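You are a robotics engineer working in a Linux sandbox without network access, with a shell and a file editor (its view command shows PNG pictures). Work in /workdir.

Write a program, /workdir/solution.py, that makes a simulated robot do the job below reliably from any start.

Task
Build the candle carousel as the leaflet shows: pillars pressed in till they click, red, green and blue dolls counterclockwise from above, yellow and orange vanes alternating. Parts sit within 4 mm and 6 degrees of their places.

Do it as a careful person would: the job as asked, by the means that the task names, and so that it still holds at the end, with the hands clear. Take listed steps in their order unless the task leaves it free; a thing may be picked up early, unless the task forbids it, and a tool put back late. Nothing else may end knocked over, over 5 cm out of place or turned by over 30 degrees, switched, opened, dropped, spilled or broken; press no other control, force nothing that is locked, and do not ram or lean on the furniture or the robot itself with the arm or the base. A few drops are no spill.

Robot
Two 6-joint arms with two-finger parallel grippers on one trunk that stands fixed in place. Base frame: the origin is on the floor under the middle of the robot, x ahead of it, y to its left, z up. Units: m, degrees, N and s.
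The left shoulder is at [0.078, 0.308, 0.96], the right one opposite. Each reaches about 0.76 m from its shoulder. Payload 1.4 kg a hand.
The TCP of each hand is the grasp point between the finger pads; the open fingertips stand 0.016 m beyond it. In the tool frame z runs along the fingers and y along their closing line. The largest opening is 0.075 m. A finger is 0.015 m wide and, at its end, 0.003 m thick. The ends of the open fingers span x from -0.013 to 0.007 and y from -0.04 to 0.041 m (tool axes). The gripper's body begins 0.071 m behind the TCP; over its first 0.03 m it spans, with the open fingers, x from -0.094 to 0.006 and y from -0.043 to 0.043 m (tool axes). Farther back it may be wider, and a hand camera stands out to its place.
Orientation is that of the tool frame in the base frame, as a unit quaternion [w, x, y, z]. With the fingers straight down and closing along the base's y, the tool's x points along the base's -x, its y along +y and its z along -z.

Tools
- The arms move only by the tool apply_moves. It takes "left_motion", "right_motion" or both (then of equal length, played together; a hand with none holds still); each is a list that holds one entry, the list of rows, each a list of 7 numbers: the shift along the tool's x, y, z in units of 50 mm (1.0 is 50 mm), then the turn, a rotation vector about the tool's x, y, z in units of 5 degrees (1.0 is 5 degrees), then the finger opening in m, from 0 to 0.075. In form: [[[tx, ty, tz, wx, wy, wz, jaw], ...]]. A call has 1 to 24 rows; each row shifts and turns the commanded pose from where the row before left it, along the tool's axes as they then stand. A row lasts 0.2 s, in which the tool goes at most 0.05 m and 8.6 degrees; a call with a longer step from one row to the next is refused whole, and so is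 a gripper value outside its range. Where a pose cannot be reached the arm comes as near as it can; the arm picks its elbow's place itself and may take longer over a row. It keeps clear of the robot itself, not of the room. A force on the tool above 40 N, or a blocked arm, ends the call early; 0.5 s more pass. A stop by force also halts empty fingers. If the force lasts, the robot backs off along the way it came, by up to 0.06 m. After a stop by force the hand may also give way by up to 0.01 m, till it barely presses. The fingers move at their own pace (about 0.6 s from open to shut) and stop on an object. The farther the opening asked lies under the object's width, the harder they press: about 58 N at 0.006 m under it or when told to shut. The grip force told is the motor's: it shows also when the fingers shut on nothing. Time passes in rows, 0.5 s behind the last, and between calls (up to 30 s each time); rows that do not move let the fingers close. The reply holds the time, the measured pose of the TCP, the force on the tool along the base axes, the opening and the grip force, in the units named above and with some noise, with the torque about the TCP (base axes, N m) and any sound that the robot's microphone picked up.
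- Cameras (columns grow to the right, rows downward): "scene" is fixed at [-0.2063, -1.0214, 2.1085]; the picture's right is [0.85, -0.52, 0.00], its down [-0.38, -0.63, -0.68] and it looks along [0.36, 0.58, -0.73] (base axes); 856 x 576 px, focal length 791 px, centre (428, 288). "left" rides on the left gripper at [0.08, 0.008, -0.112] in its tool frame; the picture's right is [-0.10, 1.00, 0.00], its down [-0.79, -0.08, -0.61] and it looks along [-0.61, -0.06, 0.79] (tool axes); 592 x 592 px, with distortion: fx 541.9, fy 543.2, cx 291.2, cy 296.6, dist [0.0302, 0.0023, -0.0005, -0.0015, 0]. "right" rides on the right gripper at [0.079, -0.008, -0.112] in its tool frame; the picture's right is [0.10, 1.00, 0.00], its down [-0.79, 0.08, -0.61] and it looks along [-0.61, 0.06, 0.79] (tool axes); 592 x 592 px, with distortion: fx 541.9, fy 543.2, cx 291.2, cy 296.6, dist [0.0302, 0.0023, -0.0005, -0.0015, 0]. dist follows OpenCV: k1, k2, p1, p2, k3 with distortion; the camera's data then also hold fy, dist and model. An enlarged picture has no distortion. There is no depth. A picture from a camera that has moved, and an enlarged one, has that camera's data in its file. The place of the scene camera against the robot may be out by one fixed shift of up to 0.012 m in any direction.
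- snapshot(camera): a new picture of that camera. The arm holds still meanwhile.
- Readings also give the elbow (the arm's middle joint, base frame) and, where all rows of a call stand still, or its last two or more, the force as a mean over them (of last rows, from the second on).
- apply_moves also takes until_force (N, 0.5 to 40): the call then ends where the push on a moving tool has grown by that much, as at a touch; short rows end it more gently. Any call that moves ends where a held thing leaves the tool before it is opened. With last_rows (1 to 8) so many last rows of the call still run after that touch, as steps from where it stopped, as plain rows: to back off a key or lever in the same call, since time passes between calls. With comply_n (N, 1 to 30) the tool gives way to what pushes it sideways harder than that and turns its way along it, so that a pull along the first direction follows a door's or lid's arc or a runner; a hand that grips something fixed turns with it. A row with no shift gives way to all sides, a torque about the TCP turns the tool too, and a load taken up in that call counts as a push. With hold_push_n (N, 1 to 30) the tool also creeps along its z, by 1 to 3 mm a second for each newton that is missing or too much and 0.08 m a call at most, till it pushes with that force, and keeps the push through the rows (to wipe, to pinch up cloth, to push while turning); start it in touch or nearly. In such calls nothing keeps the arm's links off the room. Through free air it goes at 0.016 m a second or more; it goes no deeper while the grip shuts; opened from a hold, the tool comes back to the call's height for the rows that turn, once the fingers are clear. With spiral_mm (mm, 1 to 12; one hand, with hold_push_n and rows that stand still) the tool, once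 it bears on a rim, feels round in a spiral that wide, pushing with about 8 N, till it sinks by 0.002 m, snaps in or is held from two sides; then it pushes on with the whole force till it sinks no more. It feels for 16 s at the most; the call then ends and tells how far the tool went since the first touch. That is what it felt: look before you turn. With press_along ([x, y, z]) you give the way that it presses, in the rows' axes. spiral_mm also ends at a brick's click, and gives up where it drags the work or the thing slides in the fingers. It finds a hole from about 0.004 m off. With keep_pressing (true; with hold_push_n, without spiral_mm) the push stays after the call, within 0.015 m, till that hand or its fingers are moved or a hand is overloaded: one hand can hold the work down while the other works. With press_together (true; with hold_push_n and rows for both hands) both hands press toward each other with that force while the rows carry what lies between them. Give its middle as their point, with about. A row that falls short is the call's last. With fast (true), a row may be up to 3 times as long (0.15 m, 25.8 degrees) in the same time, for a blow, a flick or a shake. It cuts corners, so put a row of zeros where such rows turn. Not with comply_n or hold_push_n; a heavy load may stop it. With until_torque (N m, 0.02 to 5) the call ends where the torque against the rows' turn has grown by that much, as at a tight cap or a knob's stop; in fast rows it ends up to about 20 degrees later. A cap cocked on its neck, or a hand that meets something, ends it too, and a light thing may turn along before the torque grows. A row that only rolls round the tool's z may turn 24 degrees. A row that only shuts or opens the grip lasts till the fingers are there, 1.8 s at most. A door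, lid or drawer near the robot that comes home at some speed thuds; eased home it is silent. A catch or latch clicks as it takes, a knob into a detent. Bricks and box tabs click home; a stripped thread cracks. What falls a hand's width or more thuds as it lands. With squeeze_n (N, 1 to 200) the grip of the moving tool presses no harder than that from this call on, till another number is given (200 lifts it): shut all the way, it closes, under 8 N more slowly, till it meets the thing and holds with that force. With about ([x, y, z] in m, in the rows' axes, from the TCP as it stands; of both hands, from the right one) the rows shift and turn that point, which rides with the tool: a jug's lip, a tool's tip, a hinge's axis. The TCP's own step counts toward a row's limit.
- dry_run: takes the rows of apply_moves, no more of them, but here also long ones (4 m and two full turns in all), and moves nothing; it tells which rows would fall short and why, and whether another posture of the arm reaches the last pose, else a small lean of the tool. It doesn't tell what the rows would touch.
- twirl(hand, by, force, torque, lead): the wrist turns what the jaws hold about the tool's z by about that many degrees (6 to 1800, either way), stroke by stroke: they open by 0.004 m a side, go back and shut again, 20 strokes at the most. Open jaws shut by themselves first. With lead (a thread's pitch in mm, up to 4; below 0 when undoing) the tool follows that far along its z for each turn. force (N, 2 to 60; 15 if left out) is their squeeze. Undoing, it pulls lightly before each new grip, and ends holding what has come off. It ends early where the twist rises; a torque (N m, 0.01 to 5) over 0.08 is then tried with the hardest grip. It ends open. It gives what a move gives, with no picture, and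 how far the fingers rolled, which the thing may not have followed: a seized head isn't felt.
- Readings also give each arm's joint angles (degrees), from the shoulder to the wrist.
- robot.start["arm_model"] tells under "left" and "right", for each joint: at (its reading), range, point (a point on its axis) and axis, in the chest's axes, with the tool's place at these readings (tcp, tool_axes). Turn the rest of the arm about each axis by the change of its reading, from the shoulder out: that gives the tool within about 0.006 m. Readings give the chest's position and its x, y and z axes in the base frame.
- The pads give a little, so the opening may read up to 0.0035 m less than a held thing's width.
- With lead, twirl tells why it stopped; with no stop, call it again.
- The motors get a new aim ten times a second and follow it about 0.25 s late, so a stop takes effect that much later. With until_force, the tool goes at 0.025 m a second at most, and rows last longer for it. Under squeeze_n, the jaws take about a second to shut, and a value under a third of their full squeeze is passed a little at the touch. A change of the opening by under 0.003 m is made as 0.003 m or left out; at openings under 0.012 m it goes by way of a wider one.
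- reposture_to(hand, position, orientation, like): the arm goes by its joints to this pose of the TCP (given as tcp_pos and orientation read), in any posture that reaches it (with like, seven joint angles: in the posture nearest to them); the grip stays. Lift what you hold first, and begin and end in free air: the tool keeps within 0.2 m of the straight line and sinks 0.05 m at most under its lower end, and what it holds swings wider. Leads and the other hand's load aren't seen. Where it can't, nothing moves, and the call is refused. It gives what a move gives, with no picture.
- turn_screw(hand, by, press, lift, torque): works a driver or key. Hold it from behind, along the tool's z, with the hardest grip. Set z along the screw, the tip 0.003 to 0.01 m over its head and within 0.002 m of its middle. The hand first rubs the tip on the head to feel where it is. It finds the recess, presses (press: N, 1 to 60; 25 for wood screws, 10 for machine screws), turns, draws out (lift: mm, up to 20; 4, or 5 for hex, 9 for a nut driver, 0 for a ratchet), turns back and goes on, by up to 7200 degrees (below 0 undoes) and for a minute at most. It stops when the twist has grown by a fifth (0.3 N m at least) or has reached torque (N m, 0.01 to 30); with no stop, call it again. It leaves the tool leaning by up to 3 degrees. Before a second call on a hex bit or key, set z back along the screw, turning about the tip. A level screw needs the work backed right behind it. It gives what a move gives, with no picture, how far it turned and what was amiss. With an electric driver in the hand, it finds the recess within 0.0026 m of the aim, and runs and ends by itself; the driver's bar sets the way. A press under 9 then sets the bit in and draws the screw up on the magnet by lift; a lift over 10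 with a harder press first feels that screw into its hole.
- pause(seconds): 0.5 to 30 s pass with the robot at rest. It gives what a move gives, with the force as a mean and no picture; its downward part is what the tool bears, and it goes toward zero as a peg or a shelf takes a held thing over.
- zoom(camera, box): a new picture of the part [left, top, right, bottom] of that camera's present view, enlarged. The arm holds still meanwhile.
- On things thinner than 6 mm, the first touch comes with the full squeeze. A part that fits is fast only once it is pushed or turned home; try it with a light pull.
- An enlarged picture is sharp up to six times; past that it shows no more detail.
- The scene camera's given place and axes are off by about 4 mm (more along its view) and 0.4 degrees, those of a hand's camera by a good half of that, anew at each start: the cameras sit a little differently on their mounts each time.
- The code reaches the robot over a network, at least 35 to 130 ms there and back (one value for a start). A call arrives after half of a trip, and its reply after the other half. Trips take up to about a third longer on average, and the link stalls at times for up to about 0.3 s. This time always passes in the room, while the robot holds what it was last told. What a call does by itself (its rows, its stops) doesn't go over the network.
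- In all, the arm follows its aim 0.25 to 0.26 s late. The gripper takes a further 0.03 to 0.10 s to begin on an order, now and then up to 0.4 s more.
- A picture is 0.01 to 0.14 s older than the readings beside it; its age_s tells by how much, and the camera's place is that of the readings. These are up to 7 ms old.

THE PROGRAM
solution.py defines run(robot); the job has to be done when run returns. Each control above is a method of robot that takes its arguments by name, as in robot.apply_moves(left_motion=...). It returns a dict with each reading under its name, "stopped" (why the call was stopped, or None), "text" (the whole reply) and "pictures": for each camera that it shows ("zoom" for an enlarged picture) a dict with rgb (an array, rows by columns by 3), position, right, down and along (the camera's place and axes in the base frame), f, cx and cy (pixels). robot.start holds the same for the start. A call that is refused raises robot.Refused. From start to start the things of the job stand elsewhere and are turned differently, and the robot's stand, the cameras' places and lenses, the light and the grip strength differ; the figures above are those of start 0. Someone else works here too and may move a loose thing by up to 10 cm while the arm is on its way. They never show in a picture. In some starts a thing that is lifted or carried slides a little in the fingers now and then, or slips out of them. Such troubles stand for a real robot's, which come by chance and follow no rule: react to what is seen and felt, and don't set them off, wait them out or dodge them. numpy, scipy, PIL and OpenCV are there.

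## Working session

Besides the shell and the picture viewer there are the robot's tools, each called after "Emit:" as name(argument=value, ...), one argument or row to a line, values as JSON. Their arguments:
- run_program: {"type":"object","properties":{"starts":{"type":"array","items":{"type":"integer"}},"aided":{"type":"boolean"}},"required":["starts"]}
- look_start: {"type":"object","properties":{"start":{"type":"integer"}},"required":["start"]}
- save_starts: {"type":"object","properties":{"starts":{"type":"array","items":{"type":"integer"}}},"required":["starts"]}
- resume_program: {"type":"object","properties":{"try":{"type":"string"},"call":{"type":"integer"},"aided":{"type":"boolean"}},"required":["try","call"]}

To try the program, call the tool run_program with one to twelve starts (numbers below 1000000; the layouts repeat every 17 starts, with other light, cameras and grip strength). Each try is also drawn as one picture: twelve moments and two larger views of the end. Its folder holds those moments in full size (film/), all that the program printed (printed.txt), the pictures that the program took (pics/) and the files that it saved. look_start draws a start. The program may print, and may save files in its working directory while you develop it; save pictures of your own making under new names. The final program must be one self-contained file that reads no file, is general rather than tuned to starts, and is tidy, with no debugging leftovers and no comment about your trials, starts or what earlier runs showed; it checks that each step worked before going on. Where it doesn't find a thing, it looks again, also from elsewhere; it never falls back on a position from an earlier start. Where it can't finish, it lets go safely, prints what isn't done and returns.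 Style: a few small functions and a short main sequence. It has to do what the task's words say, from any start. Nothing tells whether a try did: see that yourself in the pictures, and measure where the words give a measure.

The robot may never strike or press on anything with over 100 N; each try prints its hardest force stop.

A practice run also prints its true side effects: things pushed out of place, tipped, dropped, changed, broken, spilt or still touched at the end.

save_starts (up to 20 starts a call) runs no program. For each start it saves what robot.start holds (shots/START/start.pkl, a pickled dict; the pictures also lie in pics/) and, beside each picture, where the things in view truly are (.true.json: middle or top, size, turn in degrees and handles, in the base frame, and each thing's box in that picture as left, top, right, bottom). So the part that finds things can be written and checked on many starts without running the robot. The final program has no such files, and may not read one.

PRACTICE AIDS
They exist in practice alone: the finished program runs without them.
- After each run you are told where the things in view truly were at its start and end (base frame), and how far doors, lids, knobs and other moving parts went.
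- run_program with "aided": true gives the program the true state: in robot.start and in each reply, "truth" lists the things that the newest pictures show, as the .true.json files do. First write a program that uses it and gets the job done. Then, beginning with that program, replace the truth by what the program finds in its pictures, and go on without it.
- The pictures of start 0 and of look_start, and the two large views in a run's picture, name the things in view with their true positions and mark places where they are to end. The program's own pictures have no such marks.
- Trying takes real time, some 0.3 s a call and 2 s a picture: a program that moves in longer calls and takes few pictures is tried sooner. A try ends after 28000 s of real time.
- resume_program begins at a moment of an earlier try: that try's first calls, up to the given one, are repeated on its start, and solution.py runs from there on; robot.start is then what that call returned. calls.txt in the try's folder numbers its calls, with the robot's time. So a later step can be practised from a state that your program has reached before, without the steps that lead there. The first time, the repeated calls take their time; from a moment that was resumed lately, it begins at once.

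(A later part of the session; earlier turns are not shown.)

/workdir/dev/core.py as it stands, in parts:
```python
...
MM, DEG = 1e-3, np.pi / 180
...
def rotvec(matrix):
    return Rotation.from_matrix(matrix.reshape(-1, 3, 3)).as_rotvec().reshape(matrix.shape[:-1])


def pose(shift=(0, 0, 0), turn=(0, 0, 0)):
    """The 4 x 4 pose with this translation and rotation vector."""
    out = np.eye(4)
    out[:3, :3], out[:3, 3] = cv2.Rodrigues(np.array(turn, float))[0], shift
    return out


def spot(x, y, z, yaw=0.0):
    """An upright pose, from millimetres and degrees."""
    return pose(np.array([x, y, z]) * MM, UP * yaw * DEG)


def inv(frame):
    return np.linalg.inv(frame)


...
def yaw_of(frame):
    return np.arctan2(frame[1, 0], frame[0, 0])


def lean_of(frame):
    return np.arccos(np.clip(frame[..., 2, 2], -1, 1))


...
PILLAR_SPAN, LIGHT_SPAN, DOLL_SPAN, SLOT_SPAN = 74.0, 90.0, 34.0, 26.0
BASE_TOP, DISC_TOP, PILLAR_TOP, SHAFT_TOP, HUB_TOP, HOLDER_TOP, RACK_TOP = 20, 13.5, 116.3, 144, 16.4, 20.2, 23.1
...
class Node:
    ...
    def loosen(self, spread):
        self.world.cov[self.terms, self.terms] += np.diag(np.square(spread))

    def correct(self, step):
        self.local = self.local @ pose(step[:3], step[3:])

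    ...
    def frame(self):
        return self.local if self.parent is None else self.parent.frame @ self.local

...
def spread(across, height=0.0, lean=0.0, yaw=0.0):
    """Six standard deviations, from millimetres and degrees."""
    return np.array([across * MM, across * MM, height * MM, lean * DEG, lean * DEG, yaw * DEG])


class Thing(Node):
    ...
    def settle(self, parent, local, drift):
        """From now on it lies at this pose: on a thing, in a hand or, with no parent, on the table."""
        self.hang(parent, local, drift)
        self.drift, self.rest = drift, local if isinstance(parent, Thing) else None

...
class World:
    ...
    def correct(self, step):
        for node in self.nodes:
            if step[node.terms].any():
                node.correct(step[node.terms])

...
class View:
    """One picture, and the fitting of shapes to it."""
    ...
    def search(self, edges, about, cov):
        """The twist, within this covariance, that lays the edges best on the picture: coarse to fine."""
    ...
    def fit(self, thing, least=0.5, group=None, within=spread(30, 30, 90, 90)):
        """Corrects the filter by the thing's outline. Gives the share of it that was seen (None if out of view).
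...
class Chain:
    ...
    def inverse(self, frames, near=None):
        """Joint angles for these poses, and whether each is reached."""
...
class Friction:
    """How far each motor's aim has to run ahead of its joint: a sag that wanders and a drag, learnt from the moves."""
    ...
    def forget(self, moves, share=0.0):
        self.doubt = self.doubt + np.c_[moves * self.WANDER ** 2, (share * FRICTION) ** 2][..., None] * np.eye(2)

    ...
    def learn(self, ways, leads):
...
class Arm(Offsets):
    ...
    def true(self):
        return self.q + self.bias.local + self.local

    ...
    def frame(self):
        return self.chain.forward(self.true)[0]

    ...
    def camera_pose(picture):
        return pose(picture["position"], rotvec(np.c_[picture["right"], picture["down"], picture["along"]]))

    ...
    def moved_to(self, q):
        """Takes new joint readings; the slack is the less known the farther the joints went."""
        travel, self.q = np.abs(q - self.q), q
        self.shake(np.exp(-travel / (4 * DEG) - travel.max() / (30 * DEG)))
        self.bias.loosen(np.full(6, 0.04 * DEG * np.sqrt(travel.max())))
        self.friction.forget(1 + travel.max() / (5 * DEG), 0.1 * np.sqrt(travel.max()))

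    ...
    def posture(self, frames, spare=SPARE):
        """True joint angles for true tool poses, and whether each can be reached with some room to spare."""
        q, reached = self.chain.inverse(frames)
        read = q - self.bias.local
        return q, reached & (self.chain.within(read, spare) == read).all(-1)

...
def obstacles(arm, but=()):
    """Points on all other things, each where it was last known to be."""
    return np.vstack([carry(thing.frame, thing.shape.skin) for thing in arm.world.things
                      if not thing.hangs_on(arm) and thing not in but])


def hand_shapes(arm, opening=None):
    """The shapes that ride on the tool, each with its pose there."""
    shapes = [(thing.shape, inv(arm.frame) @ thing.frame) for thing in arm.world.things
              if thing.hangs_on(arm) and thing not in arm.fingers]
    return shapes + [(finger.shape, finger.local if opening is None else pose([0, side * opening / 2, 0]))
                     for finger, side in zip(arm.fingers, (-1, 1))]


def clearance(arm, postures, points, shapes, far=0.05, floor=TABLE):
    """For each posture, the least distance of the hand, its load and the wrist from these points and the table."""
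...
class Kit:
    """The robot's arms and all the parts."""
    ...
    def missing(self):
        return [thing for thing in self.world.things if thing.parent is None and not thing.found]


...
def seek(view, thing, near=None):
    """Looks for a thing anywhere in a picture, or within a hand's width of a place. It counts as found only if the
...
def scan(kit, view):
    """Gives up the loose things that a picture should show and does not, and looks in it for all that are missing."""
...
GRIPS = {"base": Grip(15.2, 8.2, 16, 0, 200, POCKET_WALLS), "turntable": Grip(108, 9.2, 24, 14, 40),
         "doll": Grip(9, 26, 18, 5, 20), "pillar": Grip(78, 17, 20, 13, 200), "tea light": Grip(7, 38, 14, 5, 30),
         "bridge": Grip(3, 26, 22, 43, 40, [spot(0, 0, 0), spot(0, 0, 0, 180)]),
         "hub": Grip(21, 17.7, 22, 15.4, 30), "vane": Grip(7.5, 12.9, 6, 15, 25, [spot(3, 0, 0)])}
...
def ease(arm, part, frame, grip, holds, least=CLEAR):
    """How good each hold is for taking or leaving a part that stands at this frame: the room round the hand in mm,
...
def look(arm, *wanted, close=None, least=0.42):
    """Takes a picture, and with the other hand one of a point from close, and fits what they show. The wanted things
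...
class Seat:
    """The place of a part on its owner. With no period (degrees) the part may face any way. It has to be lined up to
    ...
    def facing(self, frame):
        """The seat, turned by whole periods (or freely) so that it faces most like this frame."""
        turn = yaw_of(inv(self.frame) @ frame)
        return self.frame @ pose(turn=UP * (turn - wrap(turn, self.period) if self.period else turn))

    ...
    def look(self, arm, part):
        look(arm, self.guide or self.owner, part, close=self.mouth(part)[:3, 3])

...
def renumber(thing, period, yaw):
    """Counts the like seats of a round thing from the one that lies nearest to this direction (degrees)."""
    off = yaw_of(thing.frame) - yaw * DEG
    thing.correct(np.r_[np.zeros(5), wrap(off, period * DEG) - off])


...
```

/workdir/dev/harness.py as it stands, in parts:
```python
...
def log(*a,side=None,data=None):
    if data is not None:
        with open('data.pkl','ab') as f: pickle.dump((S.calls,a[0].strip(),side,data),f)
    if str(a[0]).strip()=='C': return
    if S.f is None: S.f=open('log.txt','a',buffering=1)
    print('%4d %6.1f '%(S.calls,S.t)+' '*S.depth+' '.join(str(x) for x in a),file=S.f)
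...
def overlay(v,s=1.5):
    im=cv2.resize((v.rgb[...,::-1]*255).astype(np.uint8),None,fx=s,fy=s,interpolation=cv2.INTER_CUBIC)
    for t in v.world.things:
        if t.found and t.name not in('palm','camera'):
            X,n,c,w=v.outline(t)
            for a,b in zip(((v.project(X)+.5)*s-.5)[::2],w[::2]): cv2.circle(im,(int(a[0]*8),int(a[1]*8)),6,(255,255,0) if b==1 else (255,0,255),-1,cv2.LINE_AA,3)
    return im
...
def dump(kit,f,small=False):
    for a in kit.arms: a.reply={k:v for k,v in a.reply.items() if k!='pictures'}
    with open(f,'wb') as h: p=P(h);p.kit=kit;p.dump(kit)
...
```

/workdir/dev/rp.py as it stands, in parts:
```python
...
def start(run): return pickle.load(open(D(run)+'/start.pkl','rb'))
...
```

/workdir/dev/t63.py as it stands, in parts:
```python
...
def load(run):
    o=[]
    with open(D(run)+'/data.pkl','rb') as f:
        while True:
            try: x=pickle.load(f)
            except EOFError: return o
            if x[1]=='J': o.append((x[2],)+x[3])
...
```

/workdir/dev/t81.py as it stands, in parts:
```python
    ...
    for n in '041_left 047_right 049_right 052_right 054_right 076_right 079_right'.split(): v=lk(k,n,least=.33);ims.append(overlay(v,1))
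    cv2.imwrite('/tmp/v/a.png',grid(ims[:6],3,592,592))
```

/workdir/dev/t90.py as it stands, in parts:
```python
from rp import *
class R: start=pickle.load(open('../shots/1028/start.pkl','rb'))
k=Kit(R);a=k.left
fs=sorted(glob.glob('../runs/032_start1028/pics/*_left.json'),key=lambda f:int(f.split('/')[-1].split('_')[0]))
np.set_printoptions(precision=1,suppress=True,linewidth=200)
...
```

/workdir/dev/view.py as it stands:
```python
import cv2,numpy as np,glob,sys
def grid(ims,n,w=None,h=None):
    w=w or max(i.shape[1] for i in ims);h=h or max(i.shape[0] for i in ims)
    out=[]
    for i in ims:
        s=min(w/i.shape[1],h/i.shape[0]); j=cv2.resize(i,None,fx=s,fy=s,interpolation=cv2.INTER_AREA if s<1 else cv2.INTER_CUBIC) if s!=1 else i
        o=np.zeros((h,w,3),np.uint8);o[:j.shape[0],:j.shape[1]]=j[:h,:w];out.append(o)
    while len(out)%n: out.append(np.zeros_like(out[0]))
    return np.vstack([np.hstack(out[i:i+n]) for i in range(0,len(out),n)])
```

```bash
cd /workdir/dev; cat > t92.py <<'E'
from rp import *
class R: start=pickle.load(open('../shots/1028/start.pkl','rb'))
D_='../runs/032_start1028/pics/'
def P(name):
    f=D_+name;p=json.load(open(f+'.json'));p['rgb']=cv2.imread(f+'.png')[...,::-1];return p
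def goto(a,p): a.moved_to(a.chain.inverse(a.camera_pose(p)@inv(a.mount),a.q)[0])
def V(k,name):
    side=name.split('_')[1];a=k.right if side=='zoom' else getattr(k,side);p=P(name);goto(a,p);v=View(p,a.camera);v.fits=[];return a,v
def gap(a,g):
    a.gap=g
    for f,s in zip(a.fingers,(-1,1)): f.local=pose([0,s*g/2,0])
def lk(k,names,f):
    vs=[V(k,n) for n in names]
    for a,v in vs: a.view=lambda point=None,v=v:v
    try: f()
    except Failed as e: print('FAILED',e)
    for a,v in vs: del a.view
    return [v for a,v in vs]
k=Kit(R);a=k.left
for n in '005_left 008_left 010_left 013_right 015_right 018_right'.split():
    b,v=V(k,n);v.fit(b.fingers[0],.65,b.fingers);scan(k,v)
print([t.name for t in k.missing()])
k.base.local=spot(478,25,740,0);k.base.loosen(spread(15,yaw=6));k.base.spun=40
k.turntable.settle(k.base,spot(0,0,BASE_TOP+.3),spread(.7,.2,.3,2));k.turntable.found=False
b,v=V(k,'081_zoom');print(seek(v,k.base,k.base.place),k.base.place*1e3)
k.turntable.found=True;k.turntable.spun=60;gap(a,.033)
vs=lk(k,['108_left','109_zoom'],lambda:look(a,k.base,k.turntable,close=k.base.place));print([v.fits for v in vs],k.base.place*1e3,yaw_of(k.turntable.frame)/DEG)
renumber(k.turntable,120,180);print(yaw_of(k.turntable.frame)/DEG)
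k.dolls[0].settle(k.turntable,spot(DOLL_SPAN,0,DISC_TOP-5),spread(.5,.3,.5,.3));gap(a,.044)
vs=lk(k,['141_left','142_zoom'],lambda:look(a,k.turntable,k.dolls[0],close=k.base.place));print([v.fits for v in vs]);ims=[overlay(v,1) for v in vs]
k.turntable.correct(np.r_[np.zeros(5),-2*np.pi/3+.2]);k.turntable.loosen(spread(0,yaw=12));d=k.dolls[1];g=GRIPS['doll']
for n in '170_left 172_left 174_left 177_left'.split(): vs=lk(k,[n],lambda:look(a,d,least=.33));print(n,vs[0].fits)
local=inv(a.frame)@d.frame;local[1,3]=0;gap(a,.025);a.held=d;d.settle(a,local,spread(.3,.3,.4,0));d.loosen(3.3*d.drift)
l0=local
def rep(n):
    o=inv(l0)@d.local;print(n,'in hand',o[:3,3]/MM,rotvec(o[:3,:3])/DEG,'true tilt %.1f'%(180-lean_of(a.frame)/DEG),end=' ')
lk(k,['181_left'],lambda:look(a,d));rep(181);print()
seat=Seat(k.turntable,spot(0,0,0,120)@spot(DOLL_SPAN,0,DISC_TOP-5));d.loosen(3*d.drift)
k.turntable.spun=30;k.dolls[0].found=False
for n in (185,188,191,194,198,201,204,207,210,214,217,220):
    vs=lk(k,['%d_left'%n,'%d_zoom'%(n+1)],lambda:seat.look(a,d));rep(n);k.dolls[0].found=True
    pts=obstacles(a,[d]+k.right.parts);pts=pts[pts[:,2]>.85]
    print('off',(inv(seat.facing(d.frame))@d.frame)[:3,3]/MM,'room now %.1f'%(clearance(a,a.true[None],pts,hand_shapes(a),.03,0)[0]/MM),'ease',ease(a,d,seat.facing(d.frame),g,inv(d.local)[None],-.02),
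      'at seat %.1f'%(clearance(a,a.posture((seat.facing(d.frame)@inv(d.local))[None])[0],pts,hand_shapes(a),.03,0)[0]/MM),
      'best %.1f'%max(clearance(a,a.posture(seat.frame@seat.turns@inv(d.local))[0],pts,hand_shapes(a),.03,0)/MM))
    if n in(185,188):ims+=[overlay(v,1) for v in vs]
    if n==185: dump(k,'/tmp/k1028.pkl')
cv2.imwrite('/tmp/v/a.png',grid(ims[:6],3,592,592))
E
python3 t92.py
```

```text
[]
False [478.  25. 740.]
[['tealig:0.63', 'tealig:0.70', 'tealig:0.51', 'base:0.97', 'turnta:0.80', 'base:0.82', 'turnta:0.82'], ['base:0.95', 'turnta:0.74', 'base:0.75', 'turnta:0.75']] [481.7  16.3 740. ] -57.67268568234812
-177.67268876846248
[['base:0.83', 'tealig:0.59', 'turnta:0.68', 'reddol:0.82'], ['base:0.72', 'turnta:0.73', 'reddol:0.80']]
170_left ['bridge:0.85', 'base:0.83', 'bluedo:0.78', 'turnta:0.62', 'reddol:0.81', 'tealig:0.62', 'greend:0.81']
172_left ['bridge:0.77', 'base:0.84', 'reddol:0.80', 'greend:0.76']
174_left ['bridge:0.74', 'base:0.82', 'reddol:0.83', 'greend:0.79']
177_left ['bridge:0.70', 'base:0.75', 'reddol:0.88', 'greend:0.80']
181 in hand [-0.3 -0.1  0.1] [-0.   0.2  0. ] true tilt 43.2 
185 in hand [ 0.4 -0.5 -4. ] [-5.4 -5.6  0. ] true tilt 43.8 off [-4.   2.5 17. ] room now 16.9 ease [15.3] at seat -1.5 best 30.0
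188 in hand [ 0.3 -0.4 -3.7] [-5.6 -5.8  0. ] true tilt 36.7 off [-1.6  1.6  9.3] room now 2.7 ease [15.4] at seat -1.6 best 30.0
191 in hand [ 0.2 -0.3 -3.7] [-5.7 -5.9 -0. ] true tilt 35.9 off [-0.2 -2.4 12.8] room now 3.0 ease [15.5] at seat -2.0 best 30.0
194 in hand [ 0.1 -0.2 -3.6] [-5.8 -5.9 -0. ] true tilt 34.7 off [-0.6 -7.6 19.1] room now 2.8 ease [15.2] at seat -2.3 best 30.0
198 in hand [ 0.1 -0.1 -3.6] [-5.9 -6.  -0. ] true tilt 34.4 off [-1.8 -6.4 18.2] room now 2.8 ease [15.1] at seat -2.5 best 30.0
201 in hand [ 0.1 -0.2 -3.6] [-5.9 -6.  -0. ] true tilt 34.2 off [-1.6 -5.4 17.8] room now 2.7 ease [15.] at seat -2.6 best 30.0
204 in hand [ 0.1 -0.2 -3.6] [-6. -6. -0.] true tilt 34.3 off [-2.1 -6.3 18. ] room now 2.8 ease [14.9] at seat -2.7 best 30.0
207 in hand [ 0.  -0.1 -3.6] [-6.  -6.1 -0. ] true tilt 34.3 off [-1.3 -5.1 17.9] room now 2.9 ease [14.8] at seat -2.8 best 30.0
210 in hand [ 0.  -0.1 -3.5] [-6.1 -6.1 -0. ] true tilt 35.7 off [ -0.7 -12.4  17. ] room now 2.3 ease [14.8] at seat -3.0 best 30.0
214 in hand [ 0.  -0.  -3.5] [-6.1 -6.1 -0. ] true tilt 35.8 off [ -0.6 -12.7  16.9] room now 2.3 ease [14.7] at seat -3.1 best 30.0
217 in hand [-0.  -0.  -3.5] [-6.1 -6.1 -0. ] true tilt 34.0 off [ 1.  -9.5 21.6] room now 2.5 ease [14.6] at seat -3.1 best 30.0
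220 in hand [-0.1 -0.  -3.5] [-6.1 -6.1 -0. ] true tilt 36.4 off [  3.2 -16.2  21. ] room now 2.3 ease [14.6] at seat -3.1 best 30.0
```

View /tmp/v/a.png

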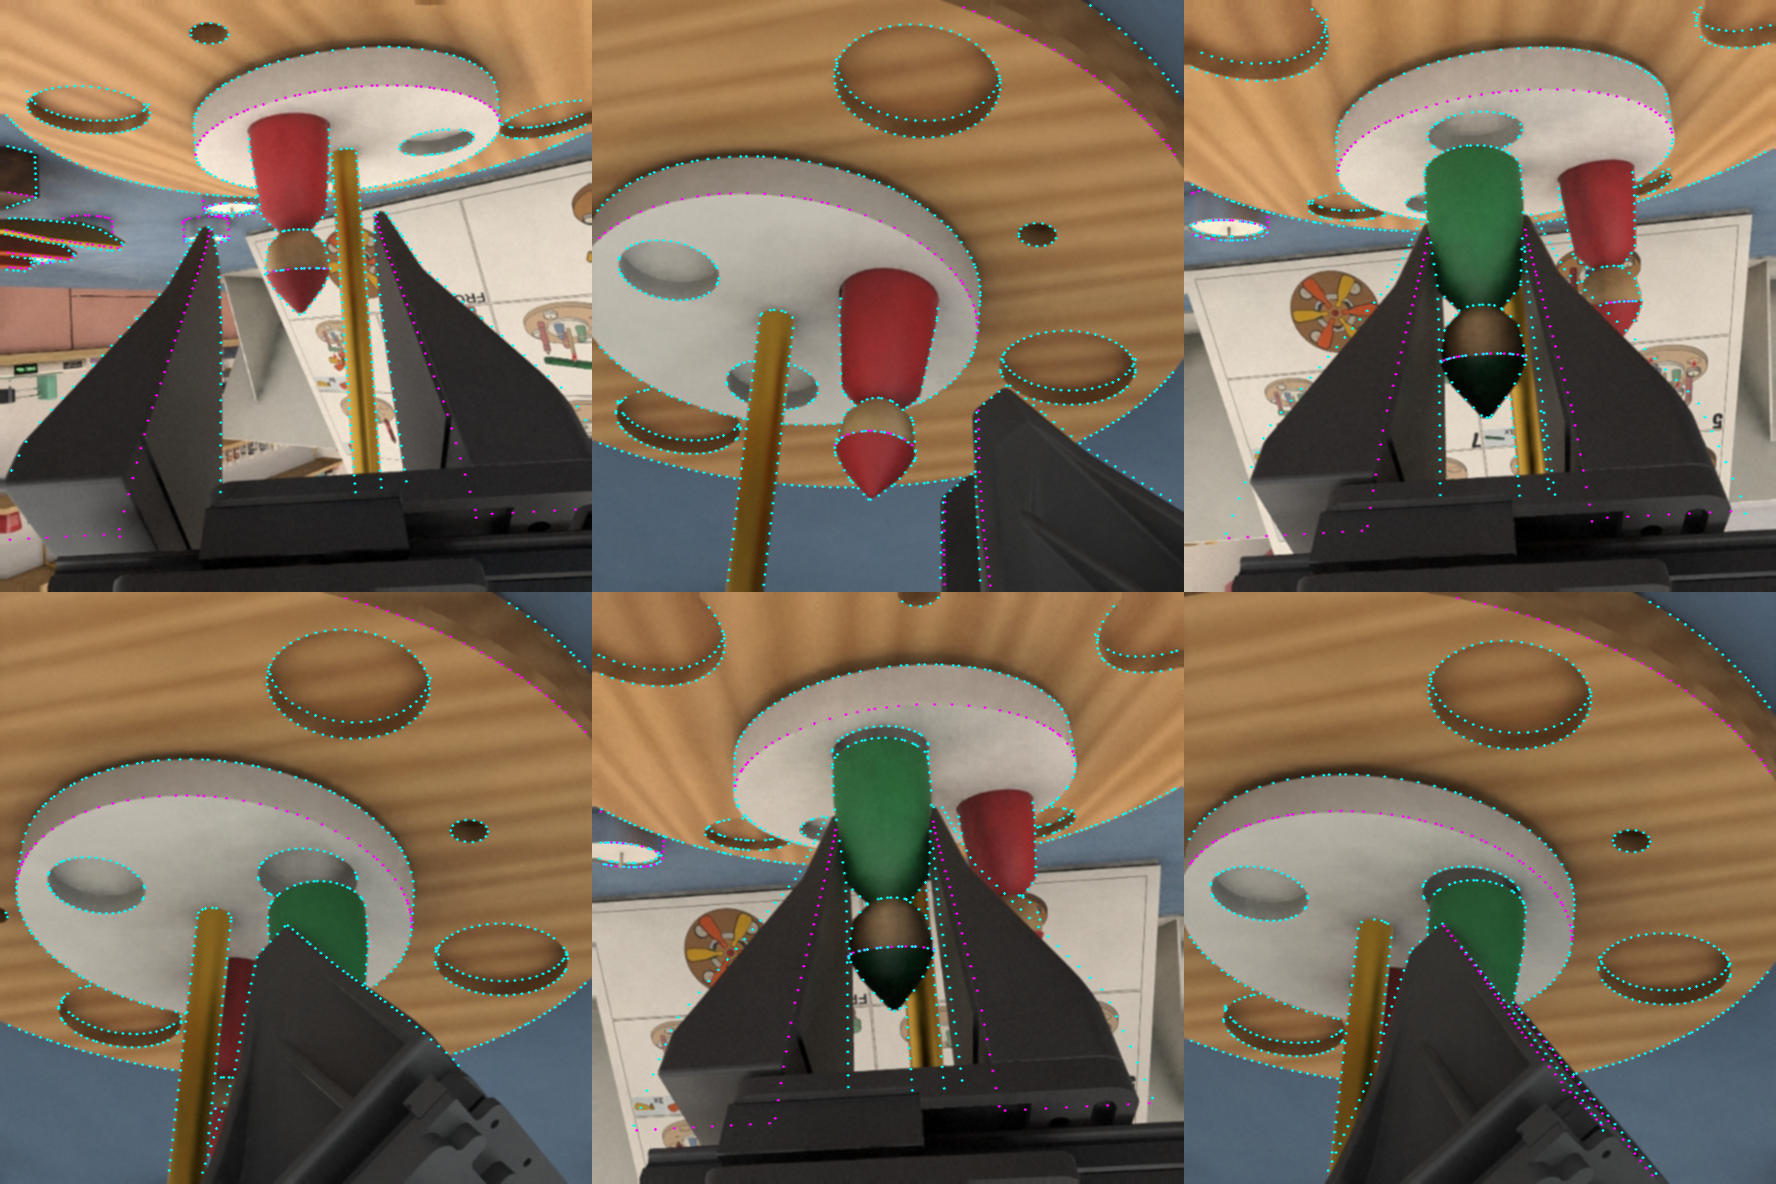

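```bash
cd /workdir/dev; cat > t93.py <<'E'
from rp import *
import re,collections
runs=sorted(glob.glob('../runs/02[6-9]_*'))
S_=[];co=collections.Counter();tot=collections.Counter();first=[];worst=[]
for r in runs:
    if not os.path.exists(r+'/log.txt'): continue
    F={s:Friction() for s in('left','right')};last={}
    with open(r+'/data.pkl','rb') as f:
        while True:
            try: n,t,side,d=pickle.load(f)
            except EOFError: break
            if t!='J': continue
            q,aim,ways,force,qs=d;tr=np.abs(q-qs[0]).max();F[side].forget(1+tr/(5*DEG),.1*np.sqrt(tr))
            if force is None: F[side].learn(ways,aim-q);S_.append(np.r_[F[side].lag[:,0],np.abs(q-qs[-1]).max()]/DEG)
    c=n=0;name=''
    for l in open(r+'/log.txt'):
        if 'install' in l or 'fit_' in l: name=l.strip()[:60]
        m=re.search(r'hover \[(.*?)\] crooked ([\d.]+)',l)
        if m:
            z=float(m.group(1).split()[2]);cr=float(m.group(2));free='bridge' in name
            if n==0: first.append(cr)
            n+=1;c+=cr>(1 if free else 1.5) or z-15.4*free>14
        if 'dipped' in l:
            co[c]+=1;tot[n]+=1
            if c>4 or n>15: worst.append((r[8:],name,c,n))
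            c=n=0
S_=np.array(S_);np.set_printoptions(precision=2)
print(len(runs),len(S_))
for p in(0,.1,1,50,99,99.9,100): print(p,np.percentile(S_,p,axis=0))
print(sorted(co.items()));print(sorted(tot.items()));print(np.percentile(first,[50,90,97,99,100]))
for w in worst: print(w)
E
python3 t93.py
```

```text
32 10315
0 [-1.69 -2.02 -3.39 -2.24 -0.99 -1.59  0.01]
0.1 [-1.13 -1.8  -3.07 -2.05 -0.78 -1.07  0.03]
1 [-0.66 -1.27 -2.19 -1.46 -0.57 -0.7   0.06]
50 [-0.   -0.22 -0.18 -0.06 -0.   -0.    0.42]
99 [0.57 0.96 1.69 1.04 0.44 0.59 1.89]
99.9 [0.92 1.35 2.62 1.5  0.55 0.87 2.85]
100 [1.1  1.52 3.78 1.81 0.76 0.98 9.24]
[(0, 73), (1, 467), (2, 50), (3, 36), (4, 19), (5, 17), (6, 23), (7, 8), (8, 6), (9, 4), (10, 1), (11, 4), (18, 1)]
[(1, 5), (2, 58), (3, 107), (4, 87), (5, 87), (6, 82), (7, 57), (8, 47), (9, 40), (10, 23), (11, 29), (12, 13), (13, 11), (14, 13), (15, 4), (16, 12), (17, 5), (18, 13), (19, 4), (20, 6), (21, 2), (22, 4)]
[1.3  2.9  3.9  5.07 9.4 ]
('027_start344', '', 3, 16)
('027_start344', '', 5, 5)
('027_start344', '', 11, 11)
('027_start344', '', 11, 11)
('027_start344', '', 7, 7)
('027_start344', '', 7, 7)
('027_start344', '', 6, 6)
('027_start344', '', 10, 10)
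('027_start344', '', 6, 6)
('027_start344', '', 5, 5)
('027_start344', '', 5, 5)
('027_start344', '', 8, 8)
('027_start344', '', 7, 7)
('027_start344', '', 6, 6)
('027_start344', '', 7, 7)
('027_start344', '', 5, 5)
('027_start344', '', 5, 5)
('027_start344', '', 8, 8)
('027_start344', '', 5, 5)
('027_start344', '', 5, 5)
('027_start344', '', 8, 8)
('027_start344', '', 6, 6)
('027_start344', '', 1, 18)
('027_start345', '', 6, 6)
('027_start346', '', 1, 19)
('027_start346', '', 1, 16)
('027_start347', '', 11, 11)
('027_start347', '', 7, 8)
('027_start350', '', 1, 16)
('027_start350', '', 5, 5)
('027_start350', '', 5, 5)
('027_start350', '', 6, 6)
('027_start350', '', 1, 19)
('027_start350', '', 1, 18)
('027_start351', '', 1, 16)
('027_start351', '', 5, 20)
('027_start351', '', 1, 18)
('027_start353', '', 3, 19)
('027_start353', '', 1, 18)
('028_start511', '', 6, 6)
('028_start512', '', 5, 5)
('028_start512', '', 6, 6)
('028_start512', '', 3, 22)
('028_start512', '', 2, 19)
('028_start513', '', 8, 8)
('028_start513', '', 3, 18)
('028_start514', '', 1, 17)
('028_start514', '', 1, 18)
('028_start514', '', 6, 6)
('028_start519', '', 11, 11)
('028_start519', '', 7, 7)
('028_start519', '', 1, 16)
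('028_start524', '', 2, 16)
('028_start524', '', 18, 18)
('028_start524', '', 4, 18)
('028_start524', '', 5, 22)
('028_start525', '', 1, 18)
('028_start526', '', 6, 6)
('028_start526', '', 3, 20)
('028_start526', '', 1, 22)
('028_start541', '', 5, 5)
('028_start541', '', 6, 6)
('028_start541', '', 6, 6)
('028_start541', '', 6, 6)
('028_start541', '', 6, 6)
('028_start541', '', 2, 16)
('029_start680', '', 6, 6)
('029_start680', '', 6, 6)
('029_start680', '', 7, 7)
('029_start680', '', 4, 20)
('029_start682', '', 0, 17)
('029_start682', '', 6, 6)
('029_start682', '', 1, 16)
('029_start682', '', 1, 16)
('029_start682', '', 3, 18)
('029_start682', '', 1, 20)
('029_start683', '', 6, 6)
('029_start683', '', 8, 8)
('029_start683', '', 9, 9)
('029_start685', '', 5, 5)
('029_start685', '', 8, 8)
('029_start685', '', 9, 9)
('029_start685', '', 6, 6)
('029_start685', '', 6, 6)
('029_start685', '', 5, 5)
('029_start685', '', 1, 20)
('029_start685', '', 0, 17)
('029_start685', '', 1, 22)
('029_start686', '', 2, 17)
('029_start686', '', 6, 6)
('029_start686', '', 1, 16)
('029_start686', '', 1, 16)
('029_start687', '', 6, 9)
('029_start687', '', 9, 9)
('029_start687', '', 7, 8)
('029_start687', '', 1, 21)
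('029_start687', '', 1, 18)
('029_start688', '', 2, 17)
('029_start688', '', 5, 5)
('029_start688', '', 1, 18)
('029_start690', '', 2, 16)
('029_start690', '', 6, 6)
('029_start690', '', 9, 9)
('029_start690', '', 1, 21)
('029_start690', '', 1, 18)
('029_start692', '', 5, 5)
('029_start693', '', 1, 20)
```

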